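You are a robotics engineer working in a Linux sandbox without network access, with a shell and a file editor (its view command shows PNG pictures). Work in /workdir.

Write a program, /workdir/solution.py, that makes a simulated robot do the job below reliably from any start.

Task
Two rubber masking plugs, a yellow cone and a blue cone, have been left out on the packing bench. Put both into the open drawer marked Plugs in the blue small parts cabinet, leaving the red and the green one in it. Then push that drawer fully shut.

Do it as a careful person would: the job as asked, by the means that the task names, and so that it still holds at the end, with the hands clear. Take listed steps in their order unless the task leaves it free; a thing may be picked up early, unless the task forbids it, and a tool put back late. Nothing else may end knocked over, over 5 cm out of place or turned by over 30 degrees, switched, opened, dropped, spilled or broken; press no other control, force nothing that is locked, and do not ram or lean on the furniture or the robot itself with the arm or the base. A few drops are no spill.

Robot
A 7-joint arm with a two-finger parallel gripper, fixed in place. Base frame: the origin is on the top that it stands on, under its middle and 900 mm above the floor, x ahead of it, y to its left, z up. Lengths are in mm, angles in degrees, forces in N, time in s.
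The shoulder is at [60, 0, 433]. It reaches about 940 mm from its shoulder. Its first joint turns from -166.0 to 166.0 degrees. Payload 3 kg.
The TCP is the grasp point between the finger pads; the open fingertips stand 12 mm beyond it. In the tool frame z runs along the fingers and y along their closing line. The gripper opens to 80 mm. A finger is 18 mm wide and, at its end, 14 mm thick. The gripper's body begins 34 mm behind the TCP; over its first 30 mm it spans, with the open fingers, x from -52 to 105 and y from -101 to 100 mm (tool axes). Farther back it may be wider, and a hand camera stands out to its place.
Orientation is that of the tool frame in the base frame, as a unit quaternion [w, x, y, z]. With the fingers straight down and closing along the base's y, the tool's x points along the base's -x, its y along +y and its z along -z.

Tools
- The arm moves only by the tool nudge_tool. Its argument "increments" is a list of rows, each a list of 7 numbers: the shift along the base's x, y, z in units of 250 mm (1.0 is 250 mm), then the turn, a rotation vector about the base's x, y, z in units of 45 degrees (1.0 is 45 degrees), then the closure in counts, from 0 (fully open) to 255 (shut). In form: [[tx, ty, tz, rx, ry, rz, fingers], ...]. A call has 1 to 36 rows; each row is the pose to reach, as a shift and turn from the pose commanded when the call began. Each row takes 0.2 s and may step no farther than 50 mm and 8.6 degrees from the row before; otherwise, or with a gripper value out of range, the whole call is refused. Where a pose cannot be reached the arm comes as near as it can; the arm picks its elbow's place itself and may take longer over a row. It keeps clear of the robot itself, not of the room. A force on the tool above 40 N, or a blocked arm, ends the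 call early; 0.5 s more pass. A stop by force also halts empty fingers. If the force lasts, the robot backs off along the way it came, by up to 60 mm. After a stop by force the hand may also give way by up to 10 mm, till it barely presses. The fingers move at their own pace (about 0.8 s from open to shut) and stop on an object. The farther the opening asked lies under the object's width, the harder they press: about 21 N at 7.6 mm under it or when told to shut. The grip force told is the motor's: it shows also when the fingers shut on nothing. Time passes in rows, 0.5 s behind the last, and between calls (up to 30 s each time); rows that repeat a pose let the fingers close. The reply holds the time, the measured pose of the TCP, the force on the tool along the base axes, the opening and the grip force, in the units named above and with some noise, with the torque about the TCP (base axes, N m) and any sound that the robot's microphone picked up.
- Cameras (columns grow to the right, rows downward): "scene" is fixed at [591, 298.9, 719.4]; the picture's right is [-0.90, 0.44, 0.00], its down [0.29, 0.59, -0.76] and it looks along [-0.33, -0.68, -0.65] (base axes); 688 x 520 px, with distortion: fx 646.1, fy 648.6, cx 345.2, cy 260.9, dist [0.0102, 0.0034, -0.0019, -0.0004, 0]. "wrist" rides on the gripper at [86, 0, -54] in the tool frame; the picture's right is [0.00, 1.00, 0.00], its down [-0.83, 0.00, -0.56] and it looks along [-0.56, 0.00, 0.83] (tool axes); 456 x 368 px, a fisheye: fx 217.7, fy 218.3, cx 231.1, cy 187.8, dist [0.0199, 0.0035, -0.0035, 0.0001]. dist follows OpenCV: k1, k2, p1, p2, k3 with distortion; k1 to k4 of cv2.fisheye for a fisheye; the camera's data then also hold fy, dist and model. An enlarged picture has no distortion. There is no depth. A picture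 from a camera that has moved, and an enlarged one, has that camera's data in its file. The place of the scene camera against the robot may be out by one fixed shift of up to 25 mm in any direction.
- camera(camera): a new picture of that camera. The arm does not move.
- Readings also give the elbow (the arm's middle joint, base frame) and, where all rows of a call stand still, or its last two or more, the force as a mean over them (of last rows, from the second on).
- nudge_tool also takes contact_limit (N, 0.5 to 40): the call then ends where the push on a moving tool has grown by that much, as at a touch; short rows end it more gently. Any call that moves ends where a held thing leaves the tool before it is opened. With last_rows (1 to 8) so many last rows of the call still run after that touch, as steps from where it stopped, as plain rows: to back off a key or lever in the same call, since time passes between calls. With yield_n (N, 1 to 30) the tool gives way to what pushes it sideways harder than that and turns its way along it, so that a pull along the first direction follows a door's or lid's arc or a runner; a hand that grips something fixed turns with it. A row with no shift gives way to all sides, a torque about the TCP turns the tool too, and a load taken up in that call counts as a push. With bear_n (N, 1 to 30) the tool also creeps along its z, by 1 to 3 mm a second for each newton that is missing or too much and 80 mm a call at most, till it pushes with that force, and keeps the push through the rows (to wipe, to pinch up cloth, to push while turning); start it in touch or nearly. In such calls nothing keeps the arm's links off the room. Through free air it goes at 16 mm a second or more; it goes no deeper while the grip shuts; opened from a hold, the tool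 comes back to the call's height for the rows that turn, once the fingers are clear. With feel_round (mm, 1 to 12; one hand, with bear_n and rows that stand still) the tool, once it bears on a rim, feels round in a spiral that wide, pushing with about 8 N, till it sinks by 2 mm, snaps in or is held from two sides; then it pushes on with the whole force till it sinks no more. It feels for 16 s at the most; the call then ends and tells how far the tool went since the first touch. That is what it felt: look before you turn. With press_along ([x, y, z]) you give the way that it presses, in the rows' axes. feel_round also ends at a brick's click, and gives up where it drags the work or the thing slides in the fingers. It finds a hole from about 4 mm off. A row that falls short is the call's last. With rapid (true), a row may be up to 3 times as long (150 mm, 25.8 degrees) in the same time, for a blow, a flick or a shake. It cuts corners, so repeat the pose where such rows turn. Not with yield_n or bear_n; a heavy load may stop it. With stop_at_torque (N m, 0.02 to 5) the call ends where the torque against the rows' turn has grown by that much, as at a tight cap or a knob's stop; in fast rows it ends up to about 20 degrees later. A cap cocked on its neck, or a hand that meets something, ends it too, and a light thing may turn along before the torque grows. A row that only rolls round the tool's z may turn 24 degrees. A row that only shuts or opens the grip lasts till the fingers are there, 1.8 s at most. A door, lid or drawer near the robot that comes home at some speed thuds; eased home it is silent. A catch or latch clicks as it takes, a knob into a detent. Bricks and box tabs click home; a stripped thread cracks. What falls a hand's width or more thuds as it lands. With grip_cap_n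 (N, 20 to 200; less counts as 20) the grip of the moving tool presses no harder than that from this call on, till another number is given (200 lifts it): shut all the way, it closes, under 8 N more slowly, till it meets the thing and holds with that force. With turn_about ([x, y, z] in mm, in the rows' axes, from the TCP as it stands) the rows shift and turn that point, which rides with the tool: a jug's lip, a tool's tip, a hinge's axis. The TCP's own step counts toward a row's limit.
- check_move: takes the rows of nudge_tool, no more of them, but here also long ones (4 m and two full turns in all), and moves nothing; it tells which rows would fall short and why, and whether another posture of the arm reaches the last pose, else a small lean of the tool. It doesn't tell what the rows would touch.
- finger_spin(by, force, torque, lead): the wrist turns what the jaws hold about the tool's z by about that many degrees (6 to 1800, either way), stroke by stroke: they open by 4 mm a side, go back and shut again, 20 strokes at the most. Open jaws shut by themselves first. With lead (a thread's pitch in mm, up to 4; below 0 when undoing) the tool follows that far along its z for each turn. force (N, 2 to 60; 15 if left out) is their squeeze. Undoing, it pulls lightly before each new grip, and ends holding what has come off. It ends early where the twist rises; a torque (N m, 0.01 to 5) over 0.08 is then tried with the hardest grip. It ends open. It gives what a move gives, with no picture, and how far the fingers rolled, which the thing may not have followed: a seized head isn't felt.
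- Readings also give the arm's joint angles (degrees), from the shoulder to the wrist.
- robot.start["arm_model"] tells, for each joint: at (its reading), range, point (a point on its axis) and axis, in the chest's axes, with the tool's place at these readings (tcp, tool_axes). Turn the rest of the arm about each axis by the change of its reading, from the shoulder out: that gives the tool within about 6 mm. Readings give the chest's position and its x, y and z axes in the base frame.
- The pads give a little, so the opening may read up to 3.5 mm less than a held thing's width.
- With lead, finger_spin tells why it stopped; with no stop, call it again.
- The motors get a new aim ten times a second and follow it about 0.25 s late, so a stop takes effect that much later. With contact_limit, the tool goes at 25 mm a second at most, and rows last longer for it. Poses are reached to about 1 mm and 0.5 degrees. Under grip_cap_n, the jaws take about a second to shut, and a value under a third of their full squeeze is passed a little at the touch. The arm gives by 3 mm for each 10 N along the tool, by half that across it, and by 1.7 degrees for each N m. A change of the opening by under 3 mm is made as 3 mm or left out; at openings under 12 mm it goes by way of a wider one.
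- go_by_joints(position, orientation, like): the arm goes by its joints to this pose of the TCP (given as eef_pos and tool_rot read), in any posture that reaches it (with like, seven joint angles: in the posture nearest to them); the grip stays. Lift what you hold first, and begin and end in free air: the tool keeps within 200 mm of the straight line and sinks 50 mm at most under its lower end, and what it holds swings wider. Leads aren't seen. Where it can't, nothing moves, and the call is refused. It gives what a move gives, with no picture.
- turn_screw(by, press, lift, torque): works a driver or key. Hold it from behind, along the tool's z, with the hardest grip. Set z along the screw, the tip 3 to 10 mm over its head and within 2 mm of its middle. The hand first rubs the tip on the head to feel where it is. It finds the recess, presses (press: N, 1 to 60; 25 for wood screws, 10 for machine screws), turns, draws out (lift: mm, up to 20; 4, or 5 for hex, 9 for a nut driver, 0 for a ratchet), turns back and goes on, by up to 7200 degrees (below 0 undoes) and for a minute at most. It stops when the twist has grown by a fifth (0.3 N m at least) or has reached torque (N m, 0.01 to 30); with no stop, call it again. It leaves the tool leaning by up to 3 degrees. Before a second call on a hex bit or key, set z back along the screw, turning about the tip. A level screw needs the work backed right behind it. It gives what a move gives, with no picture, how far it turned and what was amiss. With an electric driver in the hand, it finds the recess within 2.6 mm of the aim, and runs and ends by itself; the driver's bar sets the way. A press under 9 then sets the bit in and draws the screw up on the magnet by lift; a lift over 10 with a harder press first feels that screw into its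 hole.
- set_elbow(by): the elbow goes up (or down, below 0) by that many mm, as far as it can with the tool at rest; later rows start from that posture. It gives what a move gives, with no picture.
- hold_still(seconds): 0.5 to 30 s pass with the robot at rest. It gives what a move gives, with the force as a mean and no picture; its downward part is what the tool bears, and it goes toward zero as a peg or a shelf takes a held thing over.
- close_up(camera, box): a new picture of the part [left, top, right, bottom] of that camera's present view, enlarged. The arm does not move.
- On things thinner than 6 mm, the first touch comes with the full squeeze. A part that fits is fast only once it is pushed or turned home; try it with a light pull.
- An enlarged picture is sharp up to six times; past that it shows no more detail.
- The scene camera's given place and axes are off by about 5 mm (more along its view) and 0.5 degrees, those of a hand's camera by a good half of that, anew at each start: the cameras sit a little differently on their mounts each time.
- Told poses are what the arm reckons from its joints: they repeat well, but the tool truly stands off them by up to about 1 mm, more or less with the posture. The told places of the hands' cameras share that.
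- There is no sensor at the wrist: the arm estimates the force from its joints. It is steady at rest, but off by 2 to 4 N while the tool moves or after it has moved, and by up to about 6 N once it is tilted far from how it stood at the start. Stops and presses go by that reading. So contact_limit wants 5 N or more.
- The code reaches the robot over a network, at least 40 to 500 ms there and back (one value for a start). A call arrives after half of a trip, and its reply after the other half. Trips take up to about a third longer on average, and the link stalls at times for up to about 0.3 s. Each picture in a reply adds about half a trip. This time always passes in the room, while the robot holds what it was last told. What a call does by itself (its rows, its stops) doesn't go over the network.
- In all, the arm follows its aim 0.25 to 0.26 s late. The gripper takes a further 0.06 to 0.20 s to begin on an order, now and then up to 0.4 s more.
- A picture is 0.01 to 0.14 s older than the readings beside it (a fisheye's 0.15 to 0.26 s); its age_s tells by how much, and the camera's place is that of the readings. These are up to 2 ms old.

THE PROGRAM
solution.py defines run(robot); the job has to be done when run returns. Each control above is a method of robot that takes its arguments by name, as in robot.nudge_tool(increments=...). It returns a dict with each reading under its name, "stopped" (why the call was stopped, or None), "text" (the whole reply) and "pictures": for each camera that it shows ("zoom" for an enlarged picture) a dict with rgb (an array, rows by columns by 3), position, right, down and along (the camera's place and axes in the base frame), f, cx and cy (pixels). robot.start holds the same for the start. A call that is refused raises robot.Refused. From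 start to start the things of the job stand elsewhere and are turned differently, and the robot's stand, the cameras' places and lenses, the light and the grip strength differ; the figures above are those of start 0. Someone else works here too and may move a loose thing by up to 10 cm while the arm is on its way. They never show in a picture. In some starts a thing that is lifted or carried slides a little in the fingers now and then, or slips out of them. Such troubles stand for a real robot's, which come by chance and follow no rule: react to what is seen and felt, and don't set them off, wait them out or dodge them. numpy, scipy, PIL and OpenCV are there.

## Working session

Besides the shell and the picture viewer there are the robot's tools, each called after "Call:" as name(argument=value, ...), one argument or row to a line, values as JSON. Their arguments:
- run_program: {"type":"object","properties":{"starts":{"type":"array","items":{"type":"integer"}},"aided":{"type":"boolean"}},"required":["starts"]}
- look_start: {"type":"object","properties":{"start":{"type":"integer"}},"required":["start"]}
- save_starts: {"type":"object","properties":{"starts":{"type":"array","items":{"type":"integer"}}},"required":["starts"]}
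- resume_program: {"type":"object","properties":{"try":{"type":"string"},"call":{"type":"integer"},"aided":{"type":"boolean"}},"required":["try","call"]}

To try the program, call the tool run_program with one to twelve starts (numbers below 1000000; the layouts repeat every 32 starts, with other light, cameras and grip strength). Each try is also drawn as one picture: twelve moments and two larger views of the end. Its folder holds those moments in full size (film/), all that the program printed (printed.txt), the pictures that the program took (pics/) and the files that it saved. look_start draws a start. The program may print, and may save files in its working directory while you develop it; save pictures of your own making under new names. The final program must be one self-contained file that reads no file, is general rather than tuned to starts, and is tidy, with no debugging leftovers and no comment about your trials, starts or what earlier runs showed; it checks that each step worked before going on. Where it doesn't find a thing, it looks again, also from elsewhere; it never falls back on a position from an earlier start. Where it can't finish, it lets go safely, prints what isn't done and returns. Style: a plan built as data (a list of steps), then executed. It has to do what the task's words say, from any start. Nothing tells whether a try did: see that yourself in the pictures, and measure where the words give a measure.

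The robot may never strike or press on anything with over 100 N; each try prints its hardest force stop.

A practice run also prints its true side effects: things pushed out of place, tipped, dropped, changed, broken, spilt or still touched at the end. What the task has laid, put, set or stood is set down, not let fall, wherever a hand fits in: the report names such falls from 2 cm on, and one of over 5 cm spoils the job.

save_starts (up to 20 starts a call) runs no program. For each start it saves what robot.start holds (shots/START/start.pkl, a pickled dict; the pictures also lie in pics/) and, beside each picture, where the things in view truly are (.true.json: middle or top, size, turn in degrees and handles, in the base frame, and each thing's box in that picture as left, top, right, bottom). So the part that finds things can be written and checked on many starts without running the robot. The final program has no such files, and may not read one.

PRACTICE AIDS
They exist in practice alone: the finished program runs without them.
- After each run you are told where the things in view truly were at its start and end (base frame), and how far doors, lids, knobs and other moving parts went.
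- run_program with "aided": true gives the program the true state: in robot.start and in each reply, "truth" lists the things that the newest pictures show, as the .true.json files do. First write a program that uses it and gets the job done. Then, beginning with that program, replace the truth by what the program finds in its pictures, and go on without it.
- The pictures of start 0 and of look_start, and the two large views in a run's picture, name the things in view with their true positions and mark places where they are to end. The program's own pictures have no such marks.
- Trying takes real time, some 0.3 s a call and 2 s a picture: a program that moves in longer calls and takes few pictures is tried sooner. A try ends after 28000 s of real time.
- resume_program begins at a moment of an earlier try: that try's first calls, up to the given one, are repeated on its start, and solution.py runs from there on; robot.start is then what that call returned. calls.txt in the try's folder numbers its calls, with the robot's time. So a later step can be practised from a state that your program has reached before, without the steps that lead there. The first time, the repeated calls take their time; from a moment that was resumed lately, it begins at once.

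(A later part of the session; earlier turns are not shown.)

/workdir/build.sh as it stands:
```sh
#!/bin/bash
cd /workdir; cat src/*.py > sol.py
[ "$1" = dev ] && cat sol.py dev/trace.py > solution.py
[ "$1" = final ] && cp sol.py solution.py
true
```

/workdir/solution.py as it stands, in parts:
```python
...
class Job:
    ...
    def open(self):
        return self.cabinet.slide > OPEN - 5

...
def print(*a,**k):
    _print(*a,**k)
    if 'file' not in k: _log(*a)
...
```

```bash
cd /workdir; cat src/50_view.py src/60_cabinet.py src/70_things.py
```

```text
# ---------------------------------------------------------------- pictures

def behind_box(eye, points, low, high):
    """Whether the box hides each point from the eye."""
    span = points - eye + 1e-9
    a, b = (np.array(low) - eye) / span, (np.array(high) - eye) / span
    enter, leave = np.minimum(a, b).max(-1), np.maximum(a, b).min(-1)
    return (enter < leave) & (leave > 0) & (enter < 1 - 5 / np.linalg.norm(span, axis=-1))


def sample(image, pixels):
    return map_coordinates(image, np.moveaxis(pixels[..., ::-1], -1, 0), order=1)


@dataclass(frozen=True)
class View:
    """A picture with its camera's place and, for the hand's camera, the tool's pose and the opening."""
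    picture: dict
    eye: np.ndarray
    axes: np.ndarray
    hand: tuple = None

    @classmethod
    def of(cls, picture, hand=None):
        axes = Rotation.from_matrix([picture['right'], picture['down'], picture['along']]).as_matrix()
        return cls(picture, np.array(picture['position'], float), axes, hand)

    def remounted(self, mount):
        """The view with its camera shifted and turned along its own axes."""
        turn = Rotation.from_rotvec(mount[3:], degrees=True).as_matrix()
        return replace(self, eye=self.eye + mount[:3] @ self.axes, axes=turn @ self.axes)

    @property
    def lens(self):
        p = self.picture
        return np.array([p['f'], p.get('fy', p['f'])]), np.array([p['cx'], p['cy']]), p.get('model') == 'fisheye'

    def stretch(self, radius):
        k = self.picture.get('dist', (0, 0))
        return 1 + k[0] * radius ** 2 + k[1] * radius ** 4 + (k[2] * radius ** 6 if self.lens[2] else 0)

    def project(self, points):
        focal, middle, fisheye = self.lens
        c = (points - self.eye) @ self.axes.T
        side = np.hypot(c[..., 0], c[..., 1]) + 1e-9
        angle = np.arctan2(side, c[..., 2])
        radius = np.minimum(angle, 1.5) if fisheye else np.tan(np.minimum(angle, 1.2))
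        return c[..., :2] * (radius * self.stretch(radius) / side)[..., None] * focal + middle

    def rays(self, pixels):
        focal, middle, fisheye = self.lens
        flat = (pixels - middle) / focal
        radius = seen = np.linalg.norm(flat, axis=-1, keepdims=True) + 1e-9
        for _ in range(4):
            radius = seen / self.stretch(radius)
        angle = radius if fisheye else np.arctan(radius)
        return np.concatenate([flat / seen * np.sin(angle), np.cos(angle)], -1) @ self.axes

    def on_level(self, pixels, z):
        rays = self.rays(pixels)
        return self.eye + rays * (z - self.eye[2]) / np.minimum(rays[..., 2:], -1e-3)

    def shows(self, points, room):
        """Whether each point is in the picture and not hidden by the robot, the cabinet or the clutter."""
        pixels, (_, middle, fisheye) = self.project(points), self.lens
        size = np.array(self.picture['rgb'].shape[1::-1])
        seen = ((pixels > 2) & (pixels < size - 3)).all(-1)
        if fisheye:
            seen &= np.linalg.norm(pixels - middle, axis=-1) < 0.51 * size[0]
        body = [((-900, -900, PANEL_TOP), (900, 0, CABINET_TOP)), ((-900, -900, 0), (-WALL_OUT, 0, CABINET_TOP)),
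                ((WALL_OUT, -900, 0), (900, 0, CABINET_TOP))]
        blinds = [(lambda x: x, [PLATE, ((-95, -75, 100), (130, 75, 480))]),
                  (room.cabinet.local, body + drawer_boxes(room.cabinet.slide))]
        blinds += [(block.local, [block.box]) for block in room.clutter]
        if self.hand:
            p, R, half = self.hand[0], self.hand[1], self.hand[2] / 2
            blinds.append((lambda x: (x - p) @ R, [((-26, -104, -120), (24, 104, -31)),
                                                   ((-12, half - 3, -34), (12, half + 27, 14)),
                                                   ((-12, -half - 27, -34), (12, 3 - half, 14))]))
        for into, boxes in blinds:
            eye, ends = into(self.eye), into(points)
            for box in boxes:
                seen &= ~behind_box(eye, ends, *box)
        return seen

    def logs(self, blur):
        return np.log(cv2.GaussianBlur(self.picture['rgb'].astype(np.float32), (0, 0), blur) + 4)

    def tints(self, room):
        """Red and blue against green for each pixel, as logarithms, less those of the bench."""
        logs = self.logs(0.8)
        tints = logs[..., ::2] - logs[..., 1:2]
        bench = room.cabinet.to_base(grid(np.arange(-400, 150, 10), np.arange(50, 340, 10), [0]))
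        x, y = self.project(bench[self.shows(bench, room)]).astype(int).T
        tints -= np.median(tints[y, x] if len(x) > 30 else tints.reshape(-1, 2), 0)
        return tints[..., 0], tints[..., 1]


# ---------------------------------------------------------------- finding the cabinet

GAP, RIM, STEP, BAR, OUTLINE = range(5)


def cabinet_lines():
    """Points on the cabinet's lines: place at slide 0, the axis along the line, its kind, whether it slides."""
    lines = [((-560, 0, 10.8 + ROW * k), (400, 0, 10.8 + ROW * k), GAP, 0) for k in (1, 2, 3)]
    lines += [((COLUMN * k, 0, 100 if abs(k) < 1 else 20), (COLUMN * k, 0, 345), GAP, 0) for k in np.arange(-2.5, 2)]
    lines += [((-560, 0, z), (400, 0, z), OUTLINE, 0) for z in (6, CABINET_TOP - 3)]
    lines += [((-PANEL_HALF + 5, -2, PANEL_TOP), (PANEL_HALF - 5, -2, PANEL_TOP), RIM, 1),
              ((-PANEL_HALF + 5, 0, PANEL_FOOT), (PANEL_HALF - 5, 0, PANEL_FOOT), STEP, 1),
              ((-24, BAR_OUT, BAR_Z), (24, BAR_OUT, BAR_Z), BAR, 1)]
    for side in (-1, 1):
        wall = side * (WALL_IN + WALL_OUT) / 2
        lines += [((wall, -115, WALL_TOP), (wall, -12, WALL_TOP), RIM, 1),
                  ((side * PANEL_HALF, -2, PANEL_FOOT + 4), (side * PANEL_HALF, -2, PANEL_TOP - 4), STEP, 1),
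                  ((side * BAR_HALF, 6, BAR_Z), (side * BAR_HALF, 22, BAR_Z), BAR, 1)]
    rows = []
    for a, b, kind, slides in lines:
        span = np.subtract(b, a)
        points = np.linspace(a, b, 2 + int(span.max() / (6 if slides else 14)))
        rows += [(*p, span.argmax(), kind, slides) for p in points]
    rows = np.array(rows)
    return rows[:, :3], rows[:, 3].astype(int), rows[:, 4].astype(int), rows[:, 5] > 0


LINE_POINTS, LINE_AXIS, LINE_KIND, LINE_SLIDES = cabinet_lines()


def edge_planes(view):
    """For each pixel: how sharp an edge it shows, its ray, and the normal of the plane through edge and eye."""
    logs = view.logs(0.9)
    gx, gy = cv2.Sobel(logs, -1, 1, 0) / 8, cv2.Sobel(logs, -1, 0, 1) / 8
    xx, xy, yy = (cv2.GaussianBlur((a * b).mean(2), (0, 0), 1.6) for a, b in ((gx, gx), (gx, gy), (gy, gy)))
    angle = np.arctan2(2 * xy, xx - yy) / 2
    sharp = np.sqrt(np.maximum(np.hypot(xx - yy, 2 * xy) - 0.4 * (xx + yy), 0))
    pixels = np.dstack(np.meshgrid(np.arange(logs.shape[1]), np.arange(logs.shape[0])))
    rays = view.rays(pixels)
    normals = unit(np.cross(rays, view.rays(pixels + np.dstack([-np.sin(angle), np.cos(angle)]))))
    return sharp / (sharp + 0.03), rays, normals


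def fit_to_line(rays, normals, direction, slack):
    return np.exp(-(normals @ direction) ** 2 / np.maximum(1 - (rays @ direction) ** 2, 1e-3) / slack ** 2)


def spot_cabinet(view):
    """Search one picture for the cabinet by its lines. Gives the best match and its strength."""
    sharp, rays, normals = edge_planes(view)
    strong = (sharp > 0.45) & (fit_to_line(rays, normals, UP, 0.1) < 0.3)
    yaws = np.arange(0, 180, 0.5)
    votes = fit_to_line(rays[strong][::3], normals[strong][::3], heading(yaws).T, 0.04).sum(0)
    peak = yaws[(votes + 0.5 * np.roll(votes, 180)).argmax()]
    lifts = [0] if view.hand else np.arange(-30, 31, 5)
    best = (-np.inf, None)
    for yaw in peak + np.arange(0, 360, 90):
        frame = Frame(0, 0, yaw)
        maps = [(sharp * fit_to_line(rays, normals, d, 0.2)).astype(np.float32) for d in frame.axes.T]
        maps = [cv2.GaussianBlur(m, (0, 0), 1.5) - cv2.GaussianBlur(m, (0, 0), 12) for m in maps]

        def match(points, axis, shifts):
            pixels = view.project(frame.to_base(points + shifts[:, None])).astype(np.float32)
            return sum(cv2.remap(maps[k], pixels[:, axis == k], None, cv2.INTER_LINEAR).sum(1) for k in set(axis))

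        eye, aim = frame.local([view.eye, view.on_level(view.lens[1], 100)])
        depths = grid([aim[0]], np.arange(-700, min(-80, eye[1] - 30), 4), lifts)
        if not len(depths):
            continue
        rows = (LINE_AXIS == 0) & ~LINE_SLIDES
        depths = depths[np.argsort(-match(LINE_POINTS[rows], LINE_AXIS[rows], depths))[:3 + 2 * len(lifts)]]
        shifts = (depths[:, None] + grid(np.arange(-500, 500, 5), [0], [0])).reshape(-1, 3)
        fixed = match(LINE_POINTS[~LINE_SLIDES], LINE_AXIS[~LINE_SLIDES], shifts)
        for slide in np.arange(110, DRAWER_TRAVEL, 10):
            total = fixed + 1.5 * match(LINE_POINTS[LINE_SLIDES], LINE_AXIS[LINE_SLIDES], shifts + [0, slide, 0])
            if total.max() > best[0]:
                best = total.max(), Cabinet(*frame.to_base(shifts[total.argmax()])[:2], yaw, slide)
    return best[1], best[0]


def line_points(cabinet):
    return cabinet.to_base(LINE_POINTS + np.outer(LINE_SLIDES, [0, cabinet.slide, 0]))


def line_responses(view, cabinet, offsets):
    """How much the picture looks like each point's line at offsets across it; and the pixels and directions."""
    points, grey = line_points(cabinet), view.logs(0.7).mean(2)
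    at = view.project(points)
    along = unit(view.project(points + cabinet.axes.T[LINE_AXIS]) - at)
    across = along[:, ::-1] * [1, -1]
    scale = (view.lens[0][0] / np.linalg.norm(points - view.eye, axis=1))[:, None]

    def profile(aside):
        pixels = at[:, None] + across[:, None] * (offsets + aside)[..., None]
        return sum(sample(grey, pixels + k * along[:, None]) for k in (-1.5, 0, 1.5)) / 3

    def step(aside):
        return np.abs(profile(aside + 1) - profile(aside - 1))

    middle, left, right = (profile(k * (2.5 * scale + 1.2)) for k in (0, -1, 1))
    kinds = [np.minimum(left, right) - middle, middle - np.maximum(left, right), step(0 * scale),
             np.sqrt(step(BAR_RADIUS * scale) * step(-BAR_RADIUS * scale)), 0 * middle]
    return np.choose(LINE_KIND[:, None], kinds) * view.shows(points, Room(cabinet))[:, None], at, across


def fit_cabinet(views, cabinet, mount):
    """Fit the cabinet and the mount of the hand's camera to the lines in the views. Also gives the share matched."""
    x = np.r_[cabinet.x, cabinet.y, cabinet.yaw, cabinet.slide, mount]
    prior, doubt = np.r_[x[:4], np.zeros(6)], np.array([30, 30, 5, 30, 1.5, 1.5, 1.5, 0.15, 0.15, 0.15])
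    for reach in (6, 4, 2.5, 2):
        offsets, marks = np.arange(-reach, reach + 0.1, 0.25), []
        for view in views:
            response, at, across = line_responses(view.remounted(x[4:]), Cabinet(*x[:4]), offsets)
            peak = response.argmax(1)
            good = (response.max(1) > 0.08) & (peak > 0) & (peak < len(offsets) - 1)
            marks.append((view, good, (at + across * offsets[peak, None])[good], across[good]))

        def misfit(x):
            points = line_points(Cabinet(*x[:4]))
            return np.concatenate([((view.remounted(x[4:]).project(points[good]) - seen) * across).sum(1)
                                   for view, good, seen, across in marks] + [(x - prior) / doubt * 0.4])

        fit = least_squares(misfit, x, loss='soft_l1', f_scale=0.4)
        x = fit.x
    cabinet = Cabinet(*x[:4])
    expected = sum((view.shows(line_points(cabinet), Room(cabinet)) & (LINE_KIND != OUTLINE)).sum() for view in views)
    return cabinet, x[4:], (np.abs(fit.fun[:-10]) < 0.8).sum() / max(expected, 100)


def measure_slide(view, cabinet):
    """How far the drawer stands out: as is known, unless the lines of its panel and handle clearly show otherwise."""
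    front = LINE_SLIDES & (LINE_POINTS[:, 1] > -5)
    upright = LINE_AXIS == 2
    groups = [LINE_KIND == RIM, (LINE_KIND == STEP) & upright, (LINE_KIND == STEP) & ~upright, LINE_KIND == BAR]

    def match(slide):
        response = line_responses(view, replace(cabinet, slide=slide), np.array([-0.5, 0, 0.5]))[0].max(1)
        total = sum(np.clip(response[front & group] / 0.15, 0, 1).mean() for group in groups)
        return total + 0.3 * (abs(slide - cabinet.slide) < 13)

    seen = max(np.arange(0.0, DRAWER_TRAVEL + 1, 2), key=match)
    return seen if abs(seen - cabinet.slide) >= 13 else cabinet.slide


# ---------------------------------------------------------------- finding plugs and clutter

COLOURS = {
    'yellow': lambda red, blue: (blue < -0.65) & (red > -0.3) & (red < -0.35 * blue),
    'blue': lambda red, blue: (blue - red > 0.6) & (blue > 0.25),
    'red': lambda red, blue: (red > 0.5) & (blue > -0.45 * red),
    'green': lambda red, blue: (red < -0.45) & (blue < 0.15),
}
BENCH_LOW, BENCH_HIGH = np.array([-560, 5]), np.array([200, 385])
COMPASS = heading(np.arange(0, 360, 22.5))[:, :2]


@dataclass(frozen=True)
class Sighting:
    """A blob of a plug's colour, the plug's middle if it rests on the floor, and where its outline is uncut."""
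    view: View
    pixels: np.ndarray
    place: np.ndarray
    floor: float
    uncut: np.ndarray

    def agrees(self, p):
        ray = unit(self.place - self.view.eye)
        return np.linalg.norm(np.cross(p - self.view.eye, ray)) < 11

    def misfit(self, points, margin, shift):
        """How far the outline of the points overshoots the blob, in pixels; shift is the view's error in mm."""
        scale = self.view.lens[0][0] / np.linalg.norm(self.place - self.view.eye)
        outline = ((self.view.project(points) + scale * shift) @ COMPASS.T).max(0)
        return (outline - (self.pixels @ COMPASS.T).max(0) - margin)[self.uncut]


def blobs(mask, least):
    count, labels, stats, _ = cv2.connectedComponentsWithStats(mask.astype(np.uint8))
    return [np.argwhere(labels == k)[:, ::-1] for k in range(1, count) if stats[k, cv2.CC_STAT_AREA] >= least]


def in_plain_sight(view, points, room):
    """Whether the view shows each point with not even a handle in front of it."""
    sight = room.cabinet.local(np.linspace(points, view.eye, 120))
    handles = [shut_handle_distance(sight), *(box_distance(sight, *box) for box in handle_boxes(room.cabinet.slide))]
    return view.shows(points, room) & (np.min(handles, (0, 1)) > 0)


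def sight_plugs(view, room, mask):
    """The blobs of the mask that can be a plug by their place and size, the likeliest first."""
    found = []
    for pixels in blobs(mask, 12):
        for floor in (DRAWER_FLOOR, 0.0):
            place = view.on_level(pixels.mean(0), floor + PLUG_HEIGHT / 2)
            local = room.cabinet.local(place)[:2]
            on_bench = (BENCH_LOW < local).all() and (local < BENCH_HIGH).all() and not room.cabinet.holds(place)
            if not (room.cabinet.holds(place) if floor else on_bench):
                continue
            rims = Plug(place, UP).rims()
            outline = cv2.convexHull(view.project(rims).astype(np.float32))
            size = len(pixels) / max(cv2.contourArea(outline), 1)
            if 0.2 < size < 1.8 and view.shows(np.vstack([rims, place]), room).mean() > 0.2:
                beside = view.rays(pixels[(pixels @ COMPASS.T).argmax(0)] + 3 * COMPASS)
                uncut = in_plain_sight(view, view.eye + beside * (np.linalg.norm(place - view.eye) - 8), room)
                found.append((abs(np.log(size)), Sighting(view, pixels, place, floor, uncut)))
                break
    return [sighting for _, sighting in sorted(found, key=lambda f: f[0])]


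def fit_plug(sightings):
    """Fit a standing, an upturned and a lying cone to the sightings, and take the one that fits best."""
    first, fits = sightings[0], []
    slope = (PLUG_FOOT - PLUG_TIP) / PLUG_HEIGHT

    def standing(x):
        return Plug(np.r_[x[:2], first.floor + PLUG_HEIGHT / 2], UP)

    def upturned(x):
        return replace(standing(x), axis=-UP)

    def lying(x):
        return Plug(np.r_[x[:2], first.floor + (PLUG_FOOT + PLUG_TIP) / 2], unit(heading(x[3]) - slope * UP))

    for shape, turn, doubt in [(standing, 0, 1), (upturned, 0, 2)] + [(lying, turn, 1.3) for turn in range(0, 360, 90)]:
        def misfit(x):
            rims = shape(x).rims()
            return np.concatenate([s.misfit(rims, x[2], shift) for s, shift in zip(sightings, x[4:].reshape(-1, 2))]
                                  + [(x[:2] - first.place[:2]) / 15, [x[2] - 0.8, (x[3] - turn) / 500], x[4:]])

        x = np.r_[first.place[:2], 0.8, turn, np.zeros(2 * len(sightings))]
        fit = least_squares(misfit, x, loss='soft_l1', f_scale=0.8, x_scale=1 + 9 * np.eye(len(x))[3], max_nfev=30)
        fits.append((doubt * (fit.cost / len(fit.fun) + 0.04), shape(fit.x)))
    return min(fits, key=lambda f: f[0])[1]


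def brown_mask(view, room):
    """Where the view shows card and packing paper, with tape and highlights filled in."""
    red, blue = view.tints(room)
    plugs = np.uint8(COLOURS['yellow'](red, blue) | COLOURS['red'](red, blue))
    brown = (cv2.GaussianBlur(red - blue, (0, 0), 0.8) > 0.17) & (red > 0.04)
    brown &= cv2.dilate(plugs, np.ones((7, 7))) == 0
    mask = np.zeros(brown.shape, np.uint8)
    for pixels in blobs(cv2.morphologyEx(np.uint8(brown), cv2.MORPH_OPEN, np.ones((3, 3))), 60):
        cv2.fillConvexPoly(mask, cv2.convexHull(pixels.astype(np.int32)), 1)
    return mask


def find_clutter(views, cabinet):
    """Carve the space over the bench by the brown patches in the views, and box what is left."""
    room, cell = Room(cabinet), 3.0
    masks = [brown_mask(view, room) for view in views]
    us, vs = np.arange(-480, 460, cell), np.arange(10, 420, cell)
    floor = cabinet.to_base(grid(us, vs, [0]))
    height, left = np.zeros(len(floor)), np.arange(len(floor))
    for z in np.arange(8, 130, 3):
        points, votes, carved = floor[left] + z * UP, 0, False
        for view, mask in zip(views, masks):
            shown, brown = view.shows(points, room), sample(mask, view.project(points)) > 0
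            votes, carved = votes + (shown & brown), carved | (shown & ~brown)
        left = left[~carved & (votes > 0)]
        height[left] = z
    height, blocks = height.reshape(len(us), len(vs)), []
    for cells in blobs(cv2.morphologyEx(np.uint8(height > 15), cv2.MORPH_OPEN, np.ones((5, 5))), 150):
        tops = np.sort(height[cells[:, 1], cells[:, 0]])[::-1]
        top = tops[(tops * np.arange(len(tops)) ** 1.5).argmax()]
        cells = cells[height[cells[:, 1], cells[:, 0]] >= top]
        corners = cabinet.to_base(np.c_[us[cells[:, 1]], vs[cells[:, 0]], 0 * cells[:, 0]])[:, :2]
        (x, y), (length, width), yaw = cv2.minAreaRect(np.float32(corners))
        blocks.append(Block(x, y, yaw, length - cell, width - cell, max(top, 0.4 * max(length, width))))
    return tuple(blocks)
```

```bash
cd /workdir; cat src/80_moves.py src/90_job.py
```

```text
# ---------------------------------------------------------------- choosing grasps, places and pushes

SQUARE = 18.0       # A plug taken with no more pitch than this can go straight into the drawer.
NARROW, WIDE, HELD = 36.0, 80.0, 19.0
FINGERTIP, DEEP, SHALLOW = 12.0, 17.0, 2.0
STRIP_BACK, STRIP_HALF, STRIP_LOW = 92.0, 28.0, 40.5
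TIGHTEST = -3.5


def grasp_poses(plug, x):
    """Poses and costs for rows of yaw, pitch, roll, the depth of the grip and a shift along the pads."""
    yaw, pitch, roll, depth, along = x.T
    R = tool_axes(yaw, pitch, roll)
    middle = plug.centre + np.outer(PLUG_HEIGHT / 2 - depth / 2, UP)
    back = FINGERTIP - depth / 2 - PLUG_TIP * np.abs(R[:, 2, 1])
    p = middle - R[..., 2] * back[:, None] + R[..., 0] * along[:, None]
    cost = (0.05 * np.abs(pitch) + 3 * (np.abs(pitch) > SQUARE) + 0.13 * np.abs(roll) + 0.6 * np.abs(along)
            + 0.2 * (DEEP - depth) + 0.03 * (DEEP - depth) ** 2 + 1.5 * np.maximum(4 - depth, 0))
    if plug.lying:
        turn = np.degrees(np.arcsin(np.abs(R[..., 1] @ plug.axis)))
        skew = np.minimum(turn, 90 - turn)
        cost += 0.015 * skew ** 2 + 3 * (turn > 45) + 4 * np.maximum(DEEP - 3 - depth, 0)
    return p, R, cost


def unlike(q):
    """The first postures of a list, leaving out those that have three close ones before them."""
    keep = []
    for k in range(len(q)):
        if len(keep) < 30 and (np.abs(q[keep] - q[k]).max(1) < 25).sum() < 3:
            keep.append(k)
    return keep


def rank_grasps(room, plug, near):
    """Rank the plain grasps of a plug. Where those are tight, search all that can hold it and refine the best."""
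    room = replace(room, openings=(NARROW, HELD))
    x = grid(np.arange(0, 360, 7.5) + room.cabinet.yaw % 7.5, np.arange(-60, 46, 15), [0], [DEEP], [0])
    q, pose, gap, merit = ranked = rank_poses(room, *grasp_poses(plug, x), 13, near)
    if len(gap) and gap[0] >= 11:
        return ranked
    low, high = [-360, -70, -30, SHALLOW, -5], [360, 70, 30, DEEP, 5]
    x = np.vstack([x, RANDOM.uniform(low, high, (12000, 5))])
    q, pose, gap, merit = rank_poses(room, *grasp_poses(plug, x), 13, near, most=1500)
    x = x[pose]
    for spread in 0.8 ** np.arange(14):
        x, q, gap, merit = (a[unlike(q)] for a in (x, q, gap, merit))
        noise = RANDOM.normal(size=(30 * len(x), 6)) * spread * [6, 5, 5, 2, 1.5, 10]
        varied = np.clip(x.repeat(30, 0) + noise[:, :5], low, high)
        p, R, cost = grasp_poses(plug, varied)
        joints, ok = solve_joints(q.repeat(30, 0) + np.outer(noise[:, 5], np.eye(7)[2]), p, R, 8, keep_third=True)
        gaps = room.clearance(joints[ok])
        merits = gap_worth(gaps, 13) - cost[ok] - posture_cost(joints[ok], near)
        order = np.argsort(-np.r_[merit, merits])
        x, q, gap, merit = (np.concatenate(pair)[order]
                            for pair in ((x, varied[ok]), (q, joints[ok]), (gap, gaps), (merit, merits)))
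    return q, np.arange(len(q)), gap, merit


def plan_grasp(room, plug, start):
    """The best way to a grasp, or None."""
    with_plug = replace(room, plugs=room.plugs + (plug,), openings=(NARROW,))
    return find_way(with_plug, start, rank_grasps(room, plug, start), TIGHTEST)


def held_plug(plug, p, R):
    """The plug in the tool frame, once the jaws have centred it."""
    axis = plug.axis @ R
    return Plug((plug.centre - p) @ R * [1, 0, 1], unit(axis * [1, abs(axis[1]) > 0.8, 1]))


def resting_height(load, R):
    """How far the TCP is over the floor when the load rests on it."""
    return -(load.rims() @ R[..., 2, :].T).min(0)


def way_into_drawer(room, start, p):
    """The way straight down to p. Only the strip behind the panel leaves room for the hand, and only crosswise."""
    bare, R = replace(room, plugs=()), tool_axes([room.cabinet.yaw + 90])
    return find_way(bare, start, rank_poses(bare, p[None], R, np.zeros(1), 15, start, hand=False), TIGHTEST, 80)


def plan_stowing(room, start, avoid):
    """The way to a place in the drawer where load and fingers are clear of the walls and of the other plugs."""
    cabinet, R = room.cabinet, tool_axes(room.cabinet.yaw + 90)
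    reach = STRIP_HALF - room.openings[0] / 2
    spots = grid(np.linspace(-reach, reach, 13), np.arange(STRIP_BACK, cabinet.slide - 26),
                 [max(DRAWER_FLOOR + resting_height(room.load, R), STRIP_LOW)])
    p = cabinet.to_base(spots)
    own = np.vstack([finger_balls(*room.openings), room.load.balls()])
    other = np.vstack([plug.balls() for plug in room.plugs] + [(0, 0, 1e4, 0)])
    apart = np.linalg.norm((p[:, None] + own[:, :3] @ R.T)[:, :, None] - other[:, :3], axis=-1)
    apart = (apart - own[:, 3:] - other[:, 3]).min((1, 2))
    cost = -np.minimum(apart, 7) + 0.15 * np.abs(np.abs(spots[:, 0]) - 11) + 0.15 * np.abs(spots[:, 1] - 98)
    for place in avoid:
        cost += 4 * (np.linalg.norm((p - place)[:, :2], axis=1) < 5)
    return way_into_drawer(room, start, p[cost.argmin()])


def plan_sweep(room, start, plug):
    """The way for shut fingers to come down beside a plug in the drawer, and where they end to push it aside."""
    cabinet = room.cabinet
    u, v, _ = cabinet.local(plug.centre)
    side, v = np.copysign(1, u), np.clip(v, STRIP_BACK + 3, cabinet.slide - 29)
    first, last = cabinet.to_base([[side * max(abs(u) - 33, 2 - STRIP_HALF), v, STRIP_LOW + 1],
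                                   [side * 11, v, STRIP_LOW + 1]])
    return way_into_drawer(room, start, first), last


def plan_relay(room, open_slide, start, pitch):
    """The way to set the load down where it can be taken again with the fingers straight down."""
    cabinet = replace(room.cabinet, slide=open_slide)
    u, v, yaw = grid(np.arange(-280, 60, 20), np.arange(150, 310, 20), np.arange(0, 360, 45)).T
    places = cabinet.to_base(np.c_[u, v, 0 * u + 21])
    far = 0.02 * np.linalg.norm(places - tool_pose(start)[0], axis=1) + 0.02 * np.abs(v - 200)
    pose = rank_poses(replace(room, cabinet=cabinet, load=None, openings=(NARROW,)), places,
                      tool_axes(cabinet.yaw + yaw), far, 18, start)[1]
    spots = pose // 8
    spots = spots[np.sort(np.unique(spots, return_index=True)[1])[:14]] * 8
    rank, yaw, tilt = grid(np.arange(len(spots)), np.arange(0, 360, 15), [0, 10, 20]).T
    R = tool_axes(cabinet.yaw + yaw, pitch - np.sign(pitch) * tilt)
    p = places[spots[rank.astype(int)]] * [1, 1, 0] - R @ room.load.centre * [1, 1, 0]
    p[:, 2] = resting_height(room.load, R)
    return find_way(room, start, rank_poses(room, p, R, 0.2 * (rank + tilt), 13, start), TIGHTEST, straight=15)


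def plan_slide(room, start, target):
    """The way to the handle's bar, to push or draw it with shut fingers; and the TCP's v at the end of that."""
    cabinet = room.cabinet
    way = np.sign(target - cabinet.slide)
    steep = grid([-12, 0, 12], [90, 270], [-25, -15, 0, 15, 25])
    flat = grid([-12, 0, 12], np.arange(225, 316, 15), [-52, -57, -62, -68])
    u, yaw, pitch = (steep if way > 0 else np.vstack([steep, flat])).T
    R = tool_axes(cabinet.yaw + yaw, pitch)
    z = BAR_Z + np.where(pitch < -40, 17 * np.cos(np.radians(pitch)), 3)
    balls = finger_balls(0)
    tips = balls[:, :3] @ R.transpose(0, 2, 1) @ cabinet.axes
    chord = (balls[:, 3] + BAR_RADIUS) ** 2 - (tips[..., 2] + z[:, None] - BAR_Z) ** 2
    v = BAR_OUT - way * np.where(chord > 0, way * tips[..., 1] + np.sqrt(np.abs(chord)), 0).max(1)
    q, pose = postures(cabinet.to_base(np.c_[u, v + target, z]), R)
    gap = np.full(len(q), np.inf)
    for slide in np.linspace(target, cabinet.slide - way * (3 if way > 0 else 8), 10):
        q, ok = solve_joints(q, cabinet.to_base(np.c_[u, v + slide, z])[pose], R[pose], 4)
        moved = replace(room, cabinet=replace(cabinet, slide=np.clip(slide, *sorted([target, cabinet.slide]))),
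                        handle=False)
        gap = np.minimum(gap, np.where(ok, np.minimum(moved.clearance(q), 2 * joint_room(q)), -99))
    merit = gap_worth(gap, 13) - 0.05 * np.abs(yaw[pose] % 180 - 90) - 0.1 * np.abs(u[pose]) - posture_cost(q, start)
    order = np.argsort(-merit)
    found = find_way(room, start, (q[order], pose[order], gap[order], merit[order]), 0)
    return found, (v[found.choice] + target if found else None)


# ---------------------------------------------------------------- the job

# Places to look from: u, v and z of the TCP, the camera's side as a turn from u, and the pitch.
OVERVIEW, FRONT, INSIDE = (-50, 250, 410, 90, 5), (-20, 200, 190, 90, 0), (0, 160, 170, 270, -19)
SURVEY = [FRONT, (-130, 210, 230, 180, 0), INSIDE, (-90, 210, 230, 0, 10)]
SEARCH = [(-150, 150, 140, 0, 15), (-200, 230, 330, 90, -10), (-130, 260, 150, 45, 15), (-220, 170, 300, 270, -20),
          (90, 220, 230, 135, 0), (60, 240, 240, 20, 0)]
LOOSE = ('blue', 'yellow')
OPEN, EASED = 130.0, 66.0
PUSH, ATTEMPTS = 30.0, 20


class Job:
    """The steps of the job, and what has been seen so far."""

    def __init__(self, robot):
        self.robot, self.arm = robot, Arm(robot)
        self.cabinet, self.mount, self.clutter = None, np.zeros(6), ()
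        self.plugs, self.sightings, self.stale = {}, {}, False

    def room(self, without=(), **changes):
        plugs = tuple(plug for colour, plug in self.plugs.items() if colour not in without)
        return replace(Room(self.cabinet, self.clutter, plugs), **changes)

    @property
    def open(self):
        return self.cabinet.slide > OPEN - 5

    def stowed(self, colour):
        return colour in self.plugs and self.cabinet.holds(self.plugs[colour].centre)

    def contents(self):
        return [colour for colour in self.plugs if self.stowed(colour)]

    # Looking

    def snapshot(self):
        picture = self.robot.camera(camera='wrist')['pictures']['wrist']
        return View.of(picture, (self.arm.p, self.arm.R, self.arm.width))

    def go_to(self, station, room):
        """Take the hand to a place to look from, or as near to it as there is room."""
        change = grid([0, -50, 50, 120], [0, 40, 80], [0, 50, 100], [0, -20, 20, -40, 40], [0, -15, 15])
        x, cabinet = change + station, room.cabinet
        ranked = rank_poses(room, cabinet.to_base(x[:, :3]), tool_axes(cabinet.yaw + x[:, 3], x[:, 4]),
                            np.abs(change) @ [0.05, 0.05, 0.05, 0.15, 0.1], 35, self.arm.q)
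        way = find_way(room, self.arm.q, ranked, ROOMY)
        if not way:
            raise Setback('there is no way to a place to look from')
        self.arm.travel(way.route)

    def view_from(self, station):
        self.go_to(station, self.room())
        self.arm.grip(WIDE)
        return self.snapshot()

    def notice(self, view):
        """Bring the places of the plugs up to date with a new view."""
        view, room = view.remounted(self.mount), self.room()
        tints = view.tints(room)
        for colour, test in COLOURS.items():
            seen, known = sight_plugs(view, room, test(*tints)), self.plugs.get(colour)
            same = [s for s in seen if known and s.agrees(known.centre)]
            if known and not same and not in_plain_sight(view, known.rims(), room).all():
                continue
            if not seen:
                self.forget(colour)
                continue
            newest = (same or seen)[0]
            earlier = self.sightings.get(colour, []) if same else []
            self.sightings[colour] = [newest] + earlier[:3]
            self.plugs[colour] = fit_plug(self.sightings[colour])

    def forget(self, colour):
        self.plugs.pop(colour, None)
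        self.sightings.pop(colour, None)

    def survey(self, views=()):
        """Look from all sides: fit the cabinet, box the clutter and find the plugs anew."""
        views = [*views, *map(self.view_from, SURVEY)]
        cabinet, mount, share = fit_cabinet(views, self.cabinet, self.mount)
        if share < 0.35:
            raise Setback('the cabinet does not match the pictures')
        slide = measure_slide(views[-len(SURVEY)].remounted(mount), cabinet)
        if slide != cabinet.slide:
            cabinet, mount, _ = fit_cabinet(views, replace(cabinet, slide=slide), mount)
        self.cabinet, self.mount = cabinet, mount
        self.clutter = find_clutter([view.remounted(mount) for view in views], cabinet)
        self.plugs, self.sightings, self.stale = {}, {}, False
        for view in views:
            self.notice(view)

    def search(self, colour):
        if colour not in self.plugs:
            self.survey()
        for station in SEARCH:
            if colour not in self.plugs:
                self.notice(self.view_from(station))
        if colour not in self.plugs:
            raise Unfinished(f'the {colour} plug is nowhere to be seen')
        return self.plugs[colour]

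    def confirm(self, colour, plug):
        """Look once more. Tells whether the plug is just where the plan has it."""
        self.notice(self.snapshot())
        now = self.plugs.get(colour)
        if not now or np.linalg.norm((now.centre - plug.centre)[:2]) > 12:
            raise Setback(f'the {colour} plug is not where it was')
        return np.linalg.norm((now.centre - plug.centre)[:2]) < 3 and abs(now.axis @ plug.axis) > 0.9

    # Handling

    def approach(self, way, opening):
        self.arm.travel(way.route)
        self.arm.grip(opening)

    def reach(self, way, what, part=slice(None)):
        if not self.arm.enter(way.room, way.p[part], way.R[part]):
            raise Setback(f'the hand met something on its way to {what}')

    def pick(self, colour, way):
        """Take the plug and lift it. Gives it as it sits in the hand, or None if a closer look asks for a new plan."""
        arm, plug = self.arm, self.plugs[colour]
        near = max(1, int((np.linalg.norm(way.p - way.p[-1], axis=1) > 38).sum()))
        self.approach(way, NARROW)
        for part in (slice(near), slice(near, None)):
            if not self.confirm(colour, plug):
                arm.leave()
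                return None
            self.reach(way, f'the {colour} plug', part)
        if arm.p[2] > max(way.p[-1, 2] + 2.5, PLUG_HEIGHT):
            raise Setback(f'the fingers do not get far enough down the {colour} plug')
        load = held_plug(self.plugs[colour], arm.p, arm.R)
        self.forget(colour)
        arm.close()
        arm.leave()
        self.check_hold(colour)
        return load

    def check_hold(self, colour):
        if not self.arm.holding:
            raise Setback(f'the {colour} plug is not between the fingers')

    def set_down(self, colour, way, slack):
        """Lower the plug by the planned way and let go, if it stops within slack of the end. Tells whether it did."""
        arm = self.arm
        arm.travel(way.route)
        self.check_hold(colour)
        arm.enter(way.room, way.p, way.R)
        self.check_hold(colour)
        down = arm.near(way.p[-1], slack)
        if down:
            load = way.room.load
            self.plugs[colour] = Plug(way.p[-1] + way.R[-1] @ load.centre, way.R[-1] @ load.axis)
            arm.grip(arm.width + 6)
        arm.leave()
        return down

    def put_down(self, colour, load, pitch):
        """Set the held plug in the drawer if grasp and drawer allow it, else on a free part of the bench."""
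        tried = []
        for slack in (8, 12, 17):
            room = self.room(load=load, openings=(self.arm.width + 6,))
            direct = abs(pitch) <= SQUARE and self.open
            way = plan_stowing(room, self.arm.q, tried) if direct else plan_relay(room, OPEN, self.arm.q, pitch)
            if way and self.set_down(colour, way, slack):
                return direct
            tried += [way.p[-1]] if way else []
        raise Setback(f'the {colour} plug could not be set down')

    def slide_drawer(self, target):
        """Push or draw the drawer by its handle, then look how far it stands out."""
        arm, cabinet = self.arm, self.cabinet
        way, end = plan_slide(self.room(self.contents(), openings=(0.0,)), arm.q, target)
        if not way:
            raise Setback("there is no way to the drawer's handle")
        self.approach(way, 0.0)
        self.reach(way, "the drawer's handle")
        out = cabinet.axes[:, 1]
        first = arm.p
        goal = first + out * (end - cabinet.local(first)[1])
        if target:
            arm.move(goal + out * np.sign(target - cabinet.slide), step=5, contact_limit=PUSH)
        else:
            arm.move(goal + 6 * out, step=5, contact_limit=PUSH)
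            arm.move(goal - 14 * out, step=1.5, contact_limit=float(np.clip(PUSH - arm.force @ out, 8, PUSH)))
        moved = cabinet.local(arm.p)[1] - end + target - cabinet.slide
        self.shift_drawer(np.clip(cabinet.slide + moved, 0, DRAWER_TRAVEL))
        if abs(arm.R[2, 2]) > 0.8:
            arm.move(arm.p - out * np.sign(moved) * 4)
            arm.trail = [(p + out * (cabinet.local(arm.p)[1] - cabinet.local(first)[1]), R) for p, R in arm.trail]
        else:
            arm.move(first)
        arm.leave()
        self.shift_drawer(measure_slide(self.view_from(FRONT).remounted(self.mount), self.cabinet))

    def shift_drawer(self, slide):
        """Note that the drawer, with all that lies in it, now stands out by slide."""
        shift = self.cabinet.axes[:, 1] * (slide - self.cabinet.slide)
        for colour in self.contents():
            self.plugs[colour] = replace(self.plugs[colour], centre=self.plugs[colour].centre + shift)
            self.sightings.pop(colour, None)
        self.cabinet = replace(self.cabinet, slide=slide)

    def let_go(self):
        """Get the hand empty and out of any tight place; a held plug is first lowered to the bench."""
        arm = self.arm
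        arm.leave()
        if arm.holding:
            way = plan_relay(self.room(load=Plug(np.array([0, 0, 8.0]), -UP), openings=(NARROW,)), OPEN, arm.q, 0)
            if way:
                arm.travel(way.route)
                arm.enter(way.room, way.p, way.R)
            arm.grip(NARROW)
            arm.leave()

    # The steps

    def find_cabinet(self):
        arm = self.arm
        arm.move(np.r_[arm.p[:2], 480], step=40)
        guess, _ = spot_cabinet(View.of(self.robot.camera(camera='scene')['pictures']['scene']))
        for swing in (0, 40, -40, 80, -80):
            turned = Frame(0, 0, swing).to_base([guess.x, guess.y, 0])
            self.go_to(OVERVIEW, Room(Cabinet(*turned[:2], guess.yaw + swing, guess.slide)))
            view = self.snapshot()
            self.cabinet, strength = spot_cabinet(view)
            if strength > 95:
                self.survey([view])
                return True
        raise Setback('the cabinet with its open drawer is not in view')

    def choose_grasp(self, colour):
        """Plan the grasp with the drawer open or, where the open drawer is in the way, with it eased in."""
        def room(slide):
            return self.room([colour], cabinet=replace(self.cabinet, slide=slide))

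        def helps(eased):
            crowded = replace(eased.room, cabinet=wide.cabinet).clearance(eased.q).min() < eased.gap - 4
            return crowded and plan_slide(replace(eased.room, plugs=(), openings=(0.0,)), arm.q, OPEN)[0]

        arm, plug, slide = self.arm, self.plugs[colour], self.cabinet.slide
        wide = room(slide if self.open else OPEN)
        way = plan_grasp(wide, plug, arm.q)
        if not way or way.gap < (5 if self.open else 9):
            eased = plan_grasp(room(slide if slide < EASED + 10 else EASED), plug, arm.q)
            if eased and (not way or eased.gap > way.gap + 4) and (not self.open or helps(eased)):
                return eased
        if not way:
            raise Setback(f'the hand has no room to take the {colour} plug')
        return way

    def stow(self, colour):
        """Fetch the plug and put it down, till a look shows it in the drawer."""
        self.search(colour)
        if self.stowed(colour):
            return True
        way = self.choose_grasp(colour)
        if way.room.cabinet != self.cabinet:
            self.slide_drawer(way.room.cabinet.slide)
            self.stale = True
        elif load := self.pick(colour, way):
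            if self.put_down(colour, load, np.degrees(np.arcsin(-way.R[-1, 2, 0]))):
                self.forget(colour)
                self.notice(self.view_from(INSIDE))
        return False

    def make_room(self, colour):
        """Push the plug toward the drawer's wall, so that the fingers fit in beside it with the next one."""
        arm, plug = self.arm, self.search(colour)
        u, v, _ = self.cabinet.local(plug.centre)
        if abs(u) > 24 or v < STRIP_BACK - 12:
            return True
        way, end = plan_sweep(self.room(openings=(0.0,)), arm.q, plug)
        if not way:
            raise Setback('there is no way into the drawer')
        self.approach(way, 0.0)
        self.reach(way, f'the side of the {colour} plug')
        arm.move(end, step=5, contact_limit=TOUCH)
        arm.move(way.p[-1], step=10)
        arm.leave()
        self.forget(colour)
        self.notice(self.view_from(INSIDE))
        return False

    def check_drawer(self):
        """Make sure that both loose plugs are seen in the drawer."""
        self.notice(self.view_from(INSIDE))
        for colour in LOOSE:
            if not self.stowed(colour):
                self.stow(colour)
                return False
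        return True

    def shut(self):
        self.slide_drawer(0)
        return self.cabinet.slide < 2


PLAN = [
    ('find the cabinet and the plugs', Job.find_cabinet, ()),
    ('put the blue plug into the drawer', Job.stow, ('blue',)),
    ('make room beside it', Job.make_room, ('blue',)),
    ('put the yellow plug into the drawer', Job.stow, ('yellow',)),
    ('see that the plugs are in the drawer', Job.check_drawer, ()),
    ('push the drawer shut', Job.shut, ()),
]


def carry_out(job, step, args):
    """Repeat a step till it reports that its aim is reached. After a setback, look at everything anew."""
    trouble = 'it did not get there'
    for _ in range(ATTEMPTS):
        try:
            if job.stale:
                job.let_go()
                if job.cabinet:
                    job.survey()
            if step(job, *args):
                return
        except (Setback, job.robot.Refused) as setback:
            trouble, job.stale = setback, True
            print(f'  setback: {setback}')
    raise Unfinished(trouble)


def run(robot):
    job = Job(robot)
    for done, (name, step, args) in enumerate(PLAN):
        try:
            carry_out(job, step, args)
            print(f'done: {name}')
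        except Unfinished as reason:
            print(f"not done ({reason}): {'; '.join(name for name, _, _ in PLAN[done:])}")
            with suppress(Setback, Unfinished, robot.Refused):
                job.let_go()
            return
```

```bash
cd /workdir; ./build.sh final; grep -nE "open\(|pickle|debug|trace|truth|start ?[0-9]" solution.py; awk 'length>120{print FILENAME": "FNR}' solution.py; python -m pyflakes solution.py 2>&1 | head; python - <<'E'
import ast,re
src=open('solution.py').read()
t=ast.parse(src)
names=[]
for n in ast.walk(t):
    if isinstance(n,(ast.FunctionDef,ast.ClassDef)): names.append(n.name)
for n in t.body:
    if isinstance(n,ast.Assign):
        for x in ast.walk(n.targets[0]):
            if isinstance(x,ast.Name): names.append(x.id)
for n in set(names):
    if len(re.findall(r'\b'+n+r'\b',src))<2: print('unused',n)
E
md5sum solution.py; wc solution.py; cat verify.py
```

```text
1156:    def open(self):
python3.13: No module named pyflakes
7ec60343963211645472a8c4dea3543b  solution.py
 1467  8432 68239 solution.py
import sys,glob,cv2,numpy as np
ims=[]
for d in sorted(sum((glob.glob(f'runs/{a}*') for a in sys.argv[1:]),[])):
    f=sorted(glob.glob(d+'/pics/*_wrist.png'),key=lambda s:int(s.split('/')[-1].split('_')[0]))[-2]
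    im=cv2.imread(f)[20:260,108:348]
    im=(255*(im/max(np.percentile(im,97),1)).clip(0,1)**0.7).astype(np.uint8)
    im=cv2.resize(im,(330,330),interpolation=cv2.INTER_CUBIC);cv2.putText(im,d.split('start')[1],(5,20),0,0.7,(255,0,255),2);ims.append(im)
while len(ims)%4: ims.append(0*ims[0])
cv2.imwrite('v/a.png',np.vstack([np.hstack(ims[k:k+4]) for k in range(0,len(ims),4)]))
```

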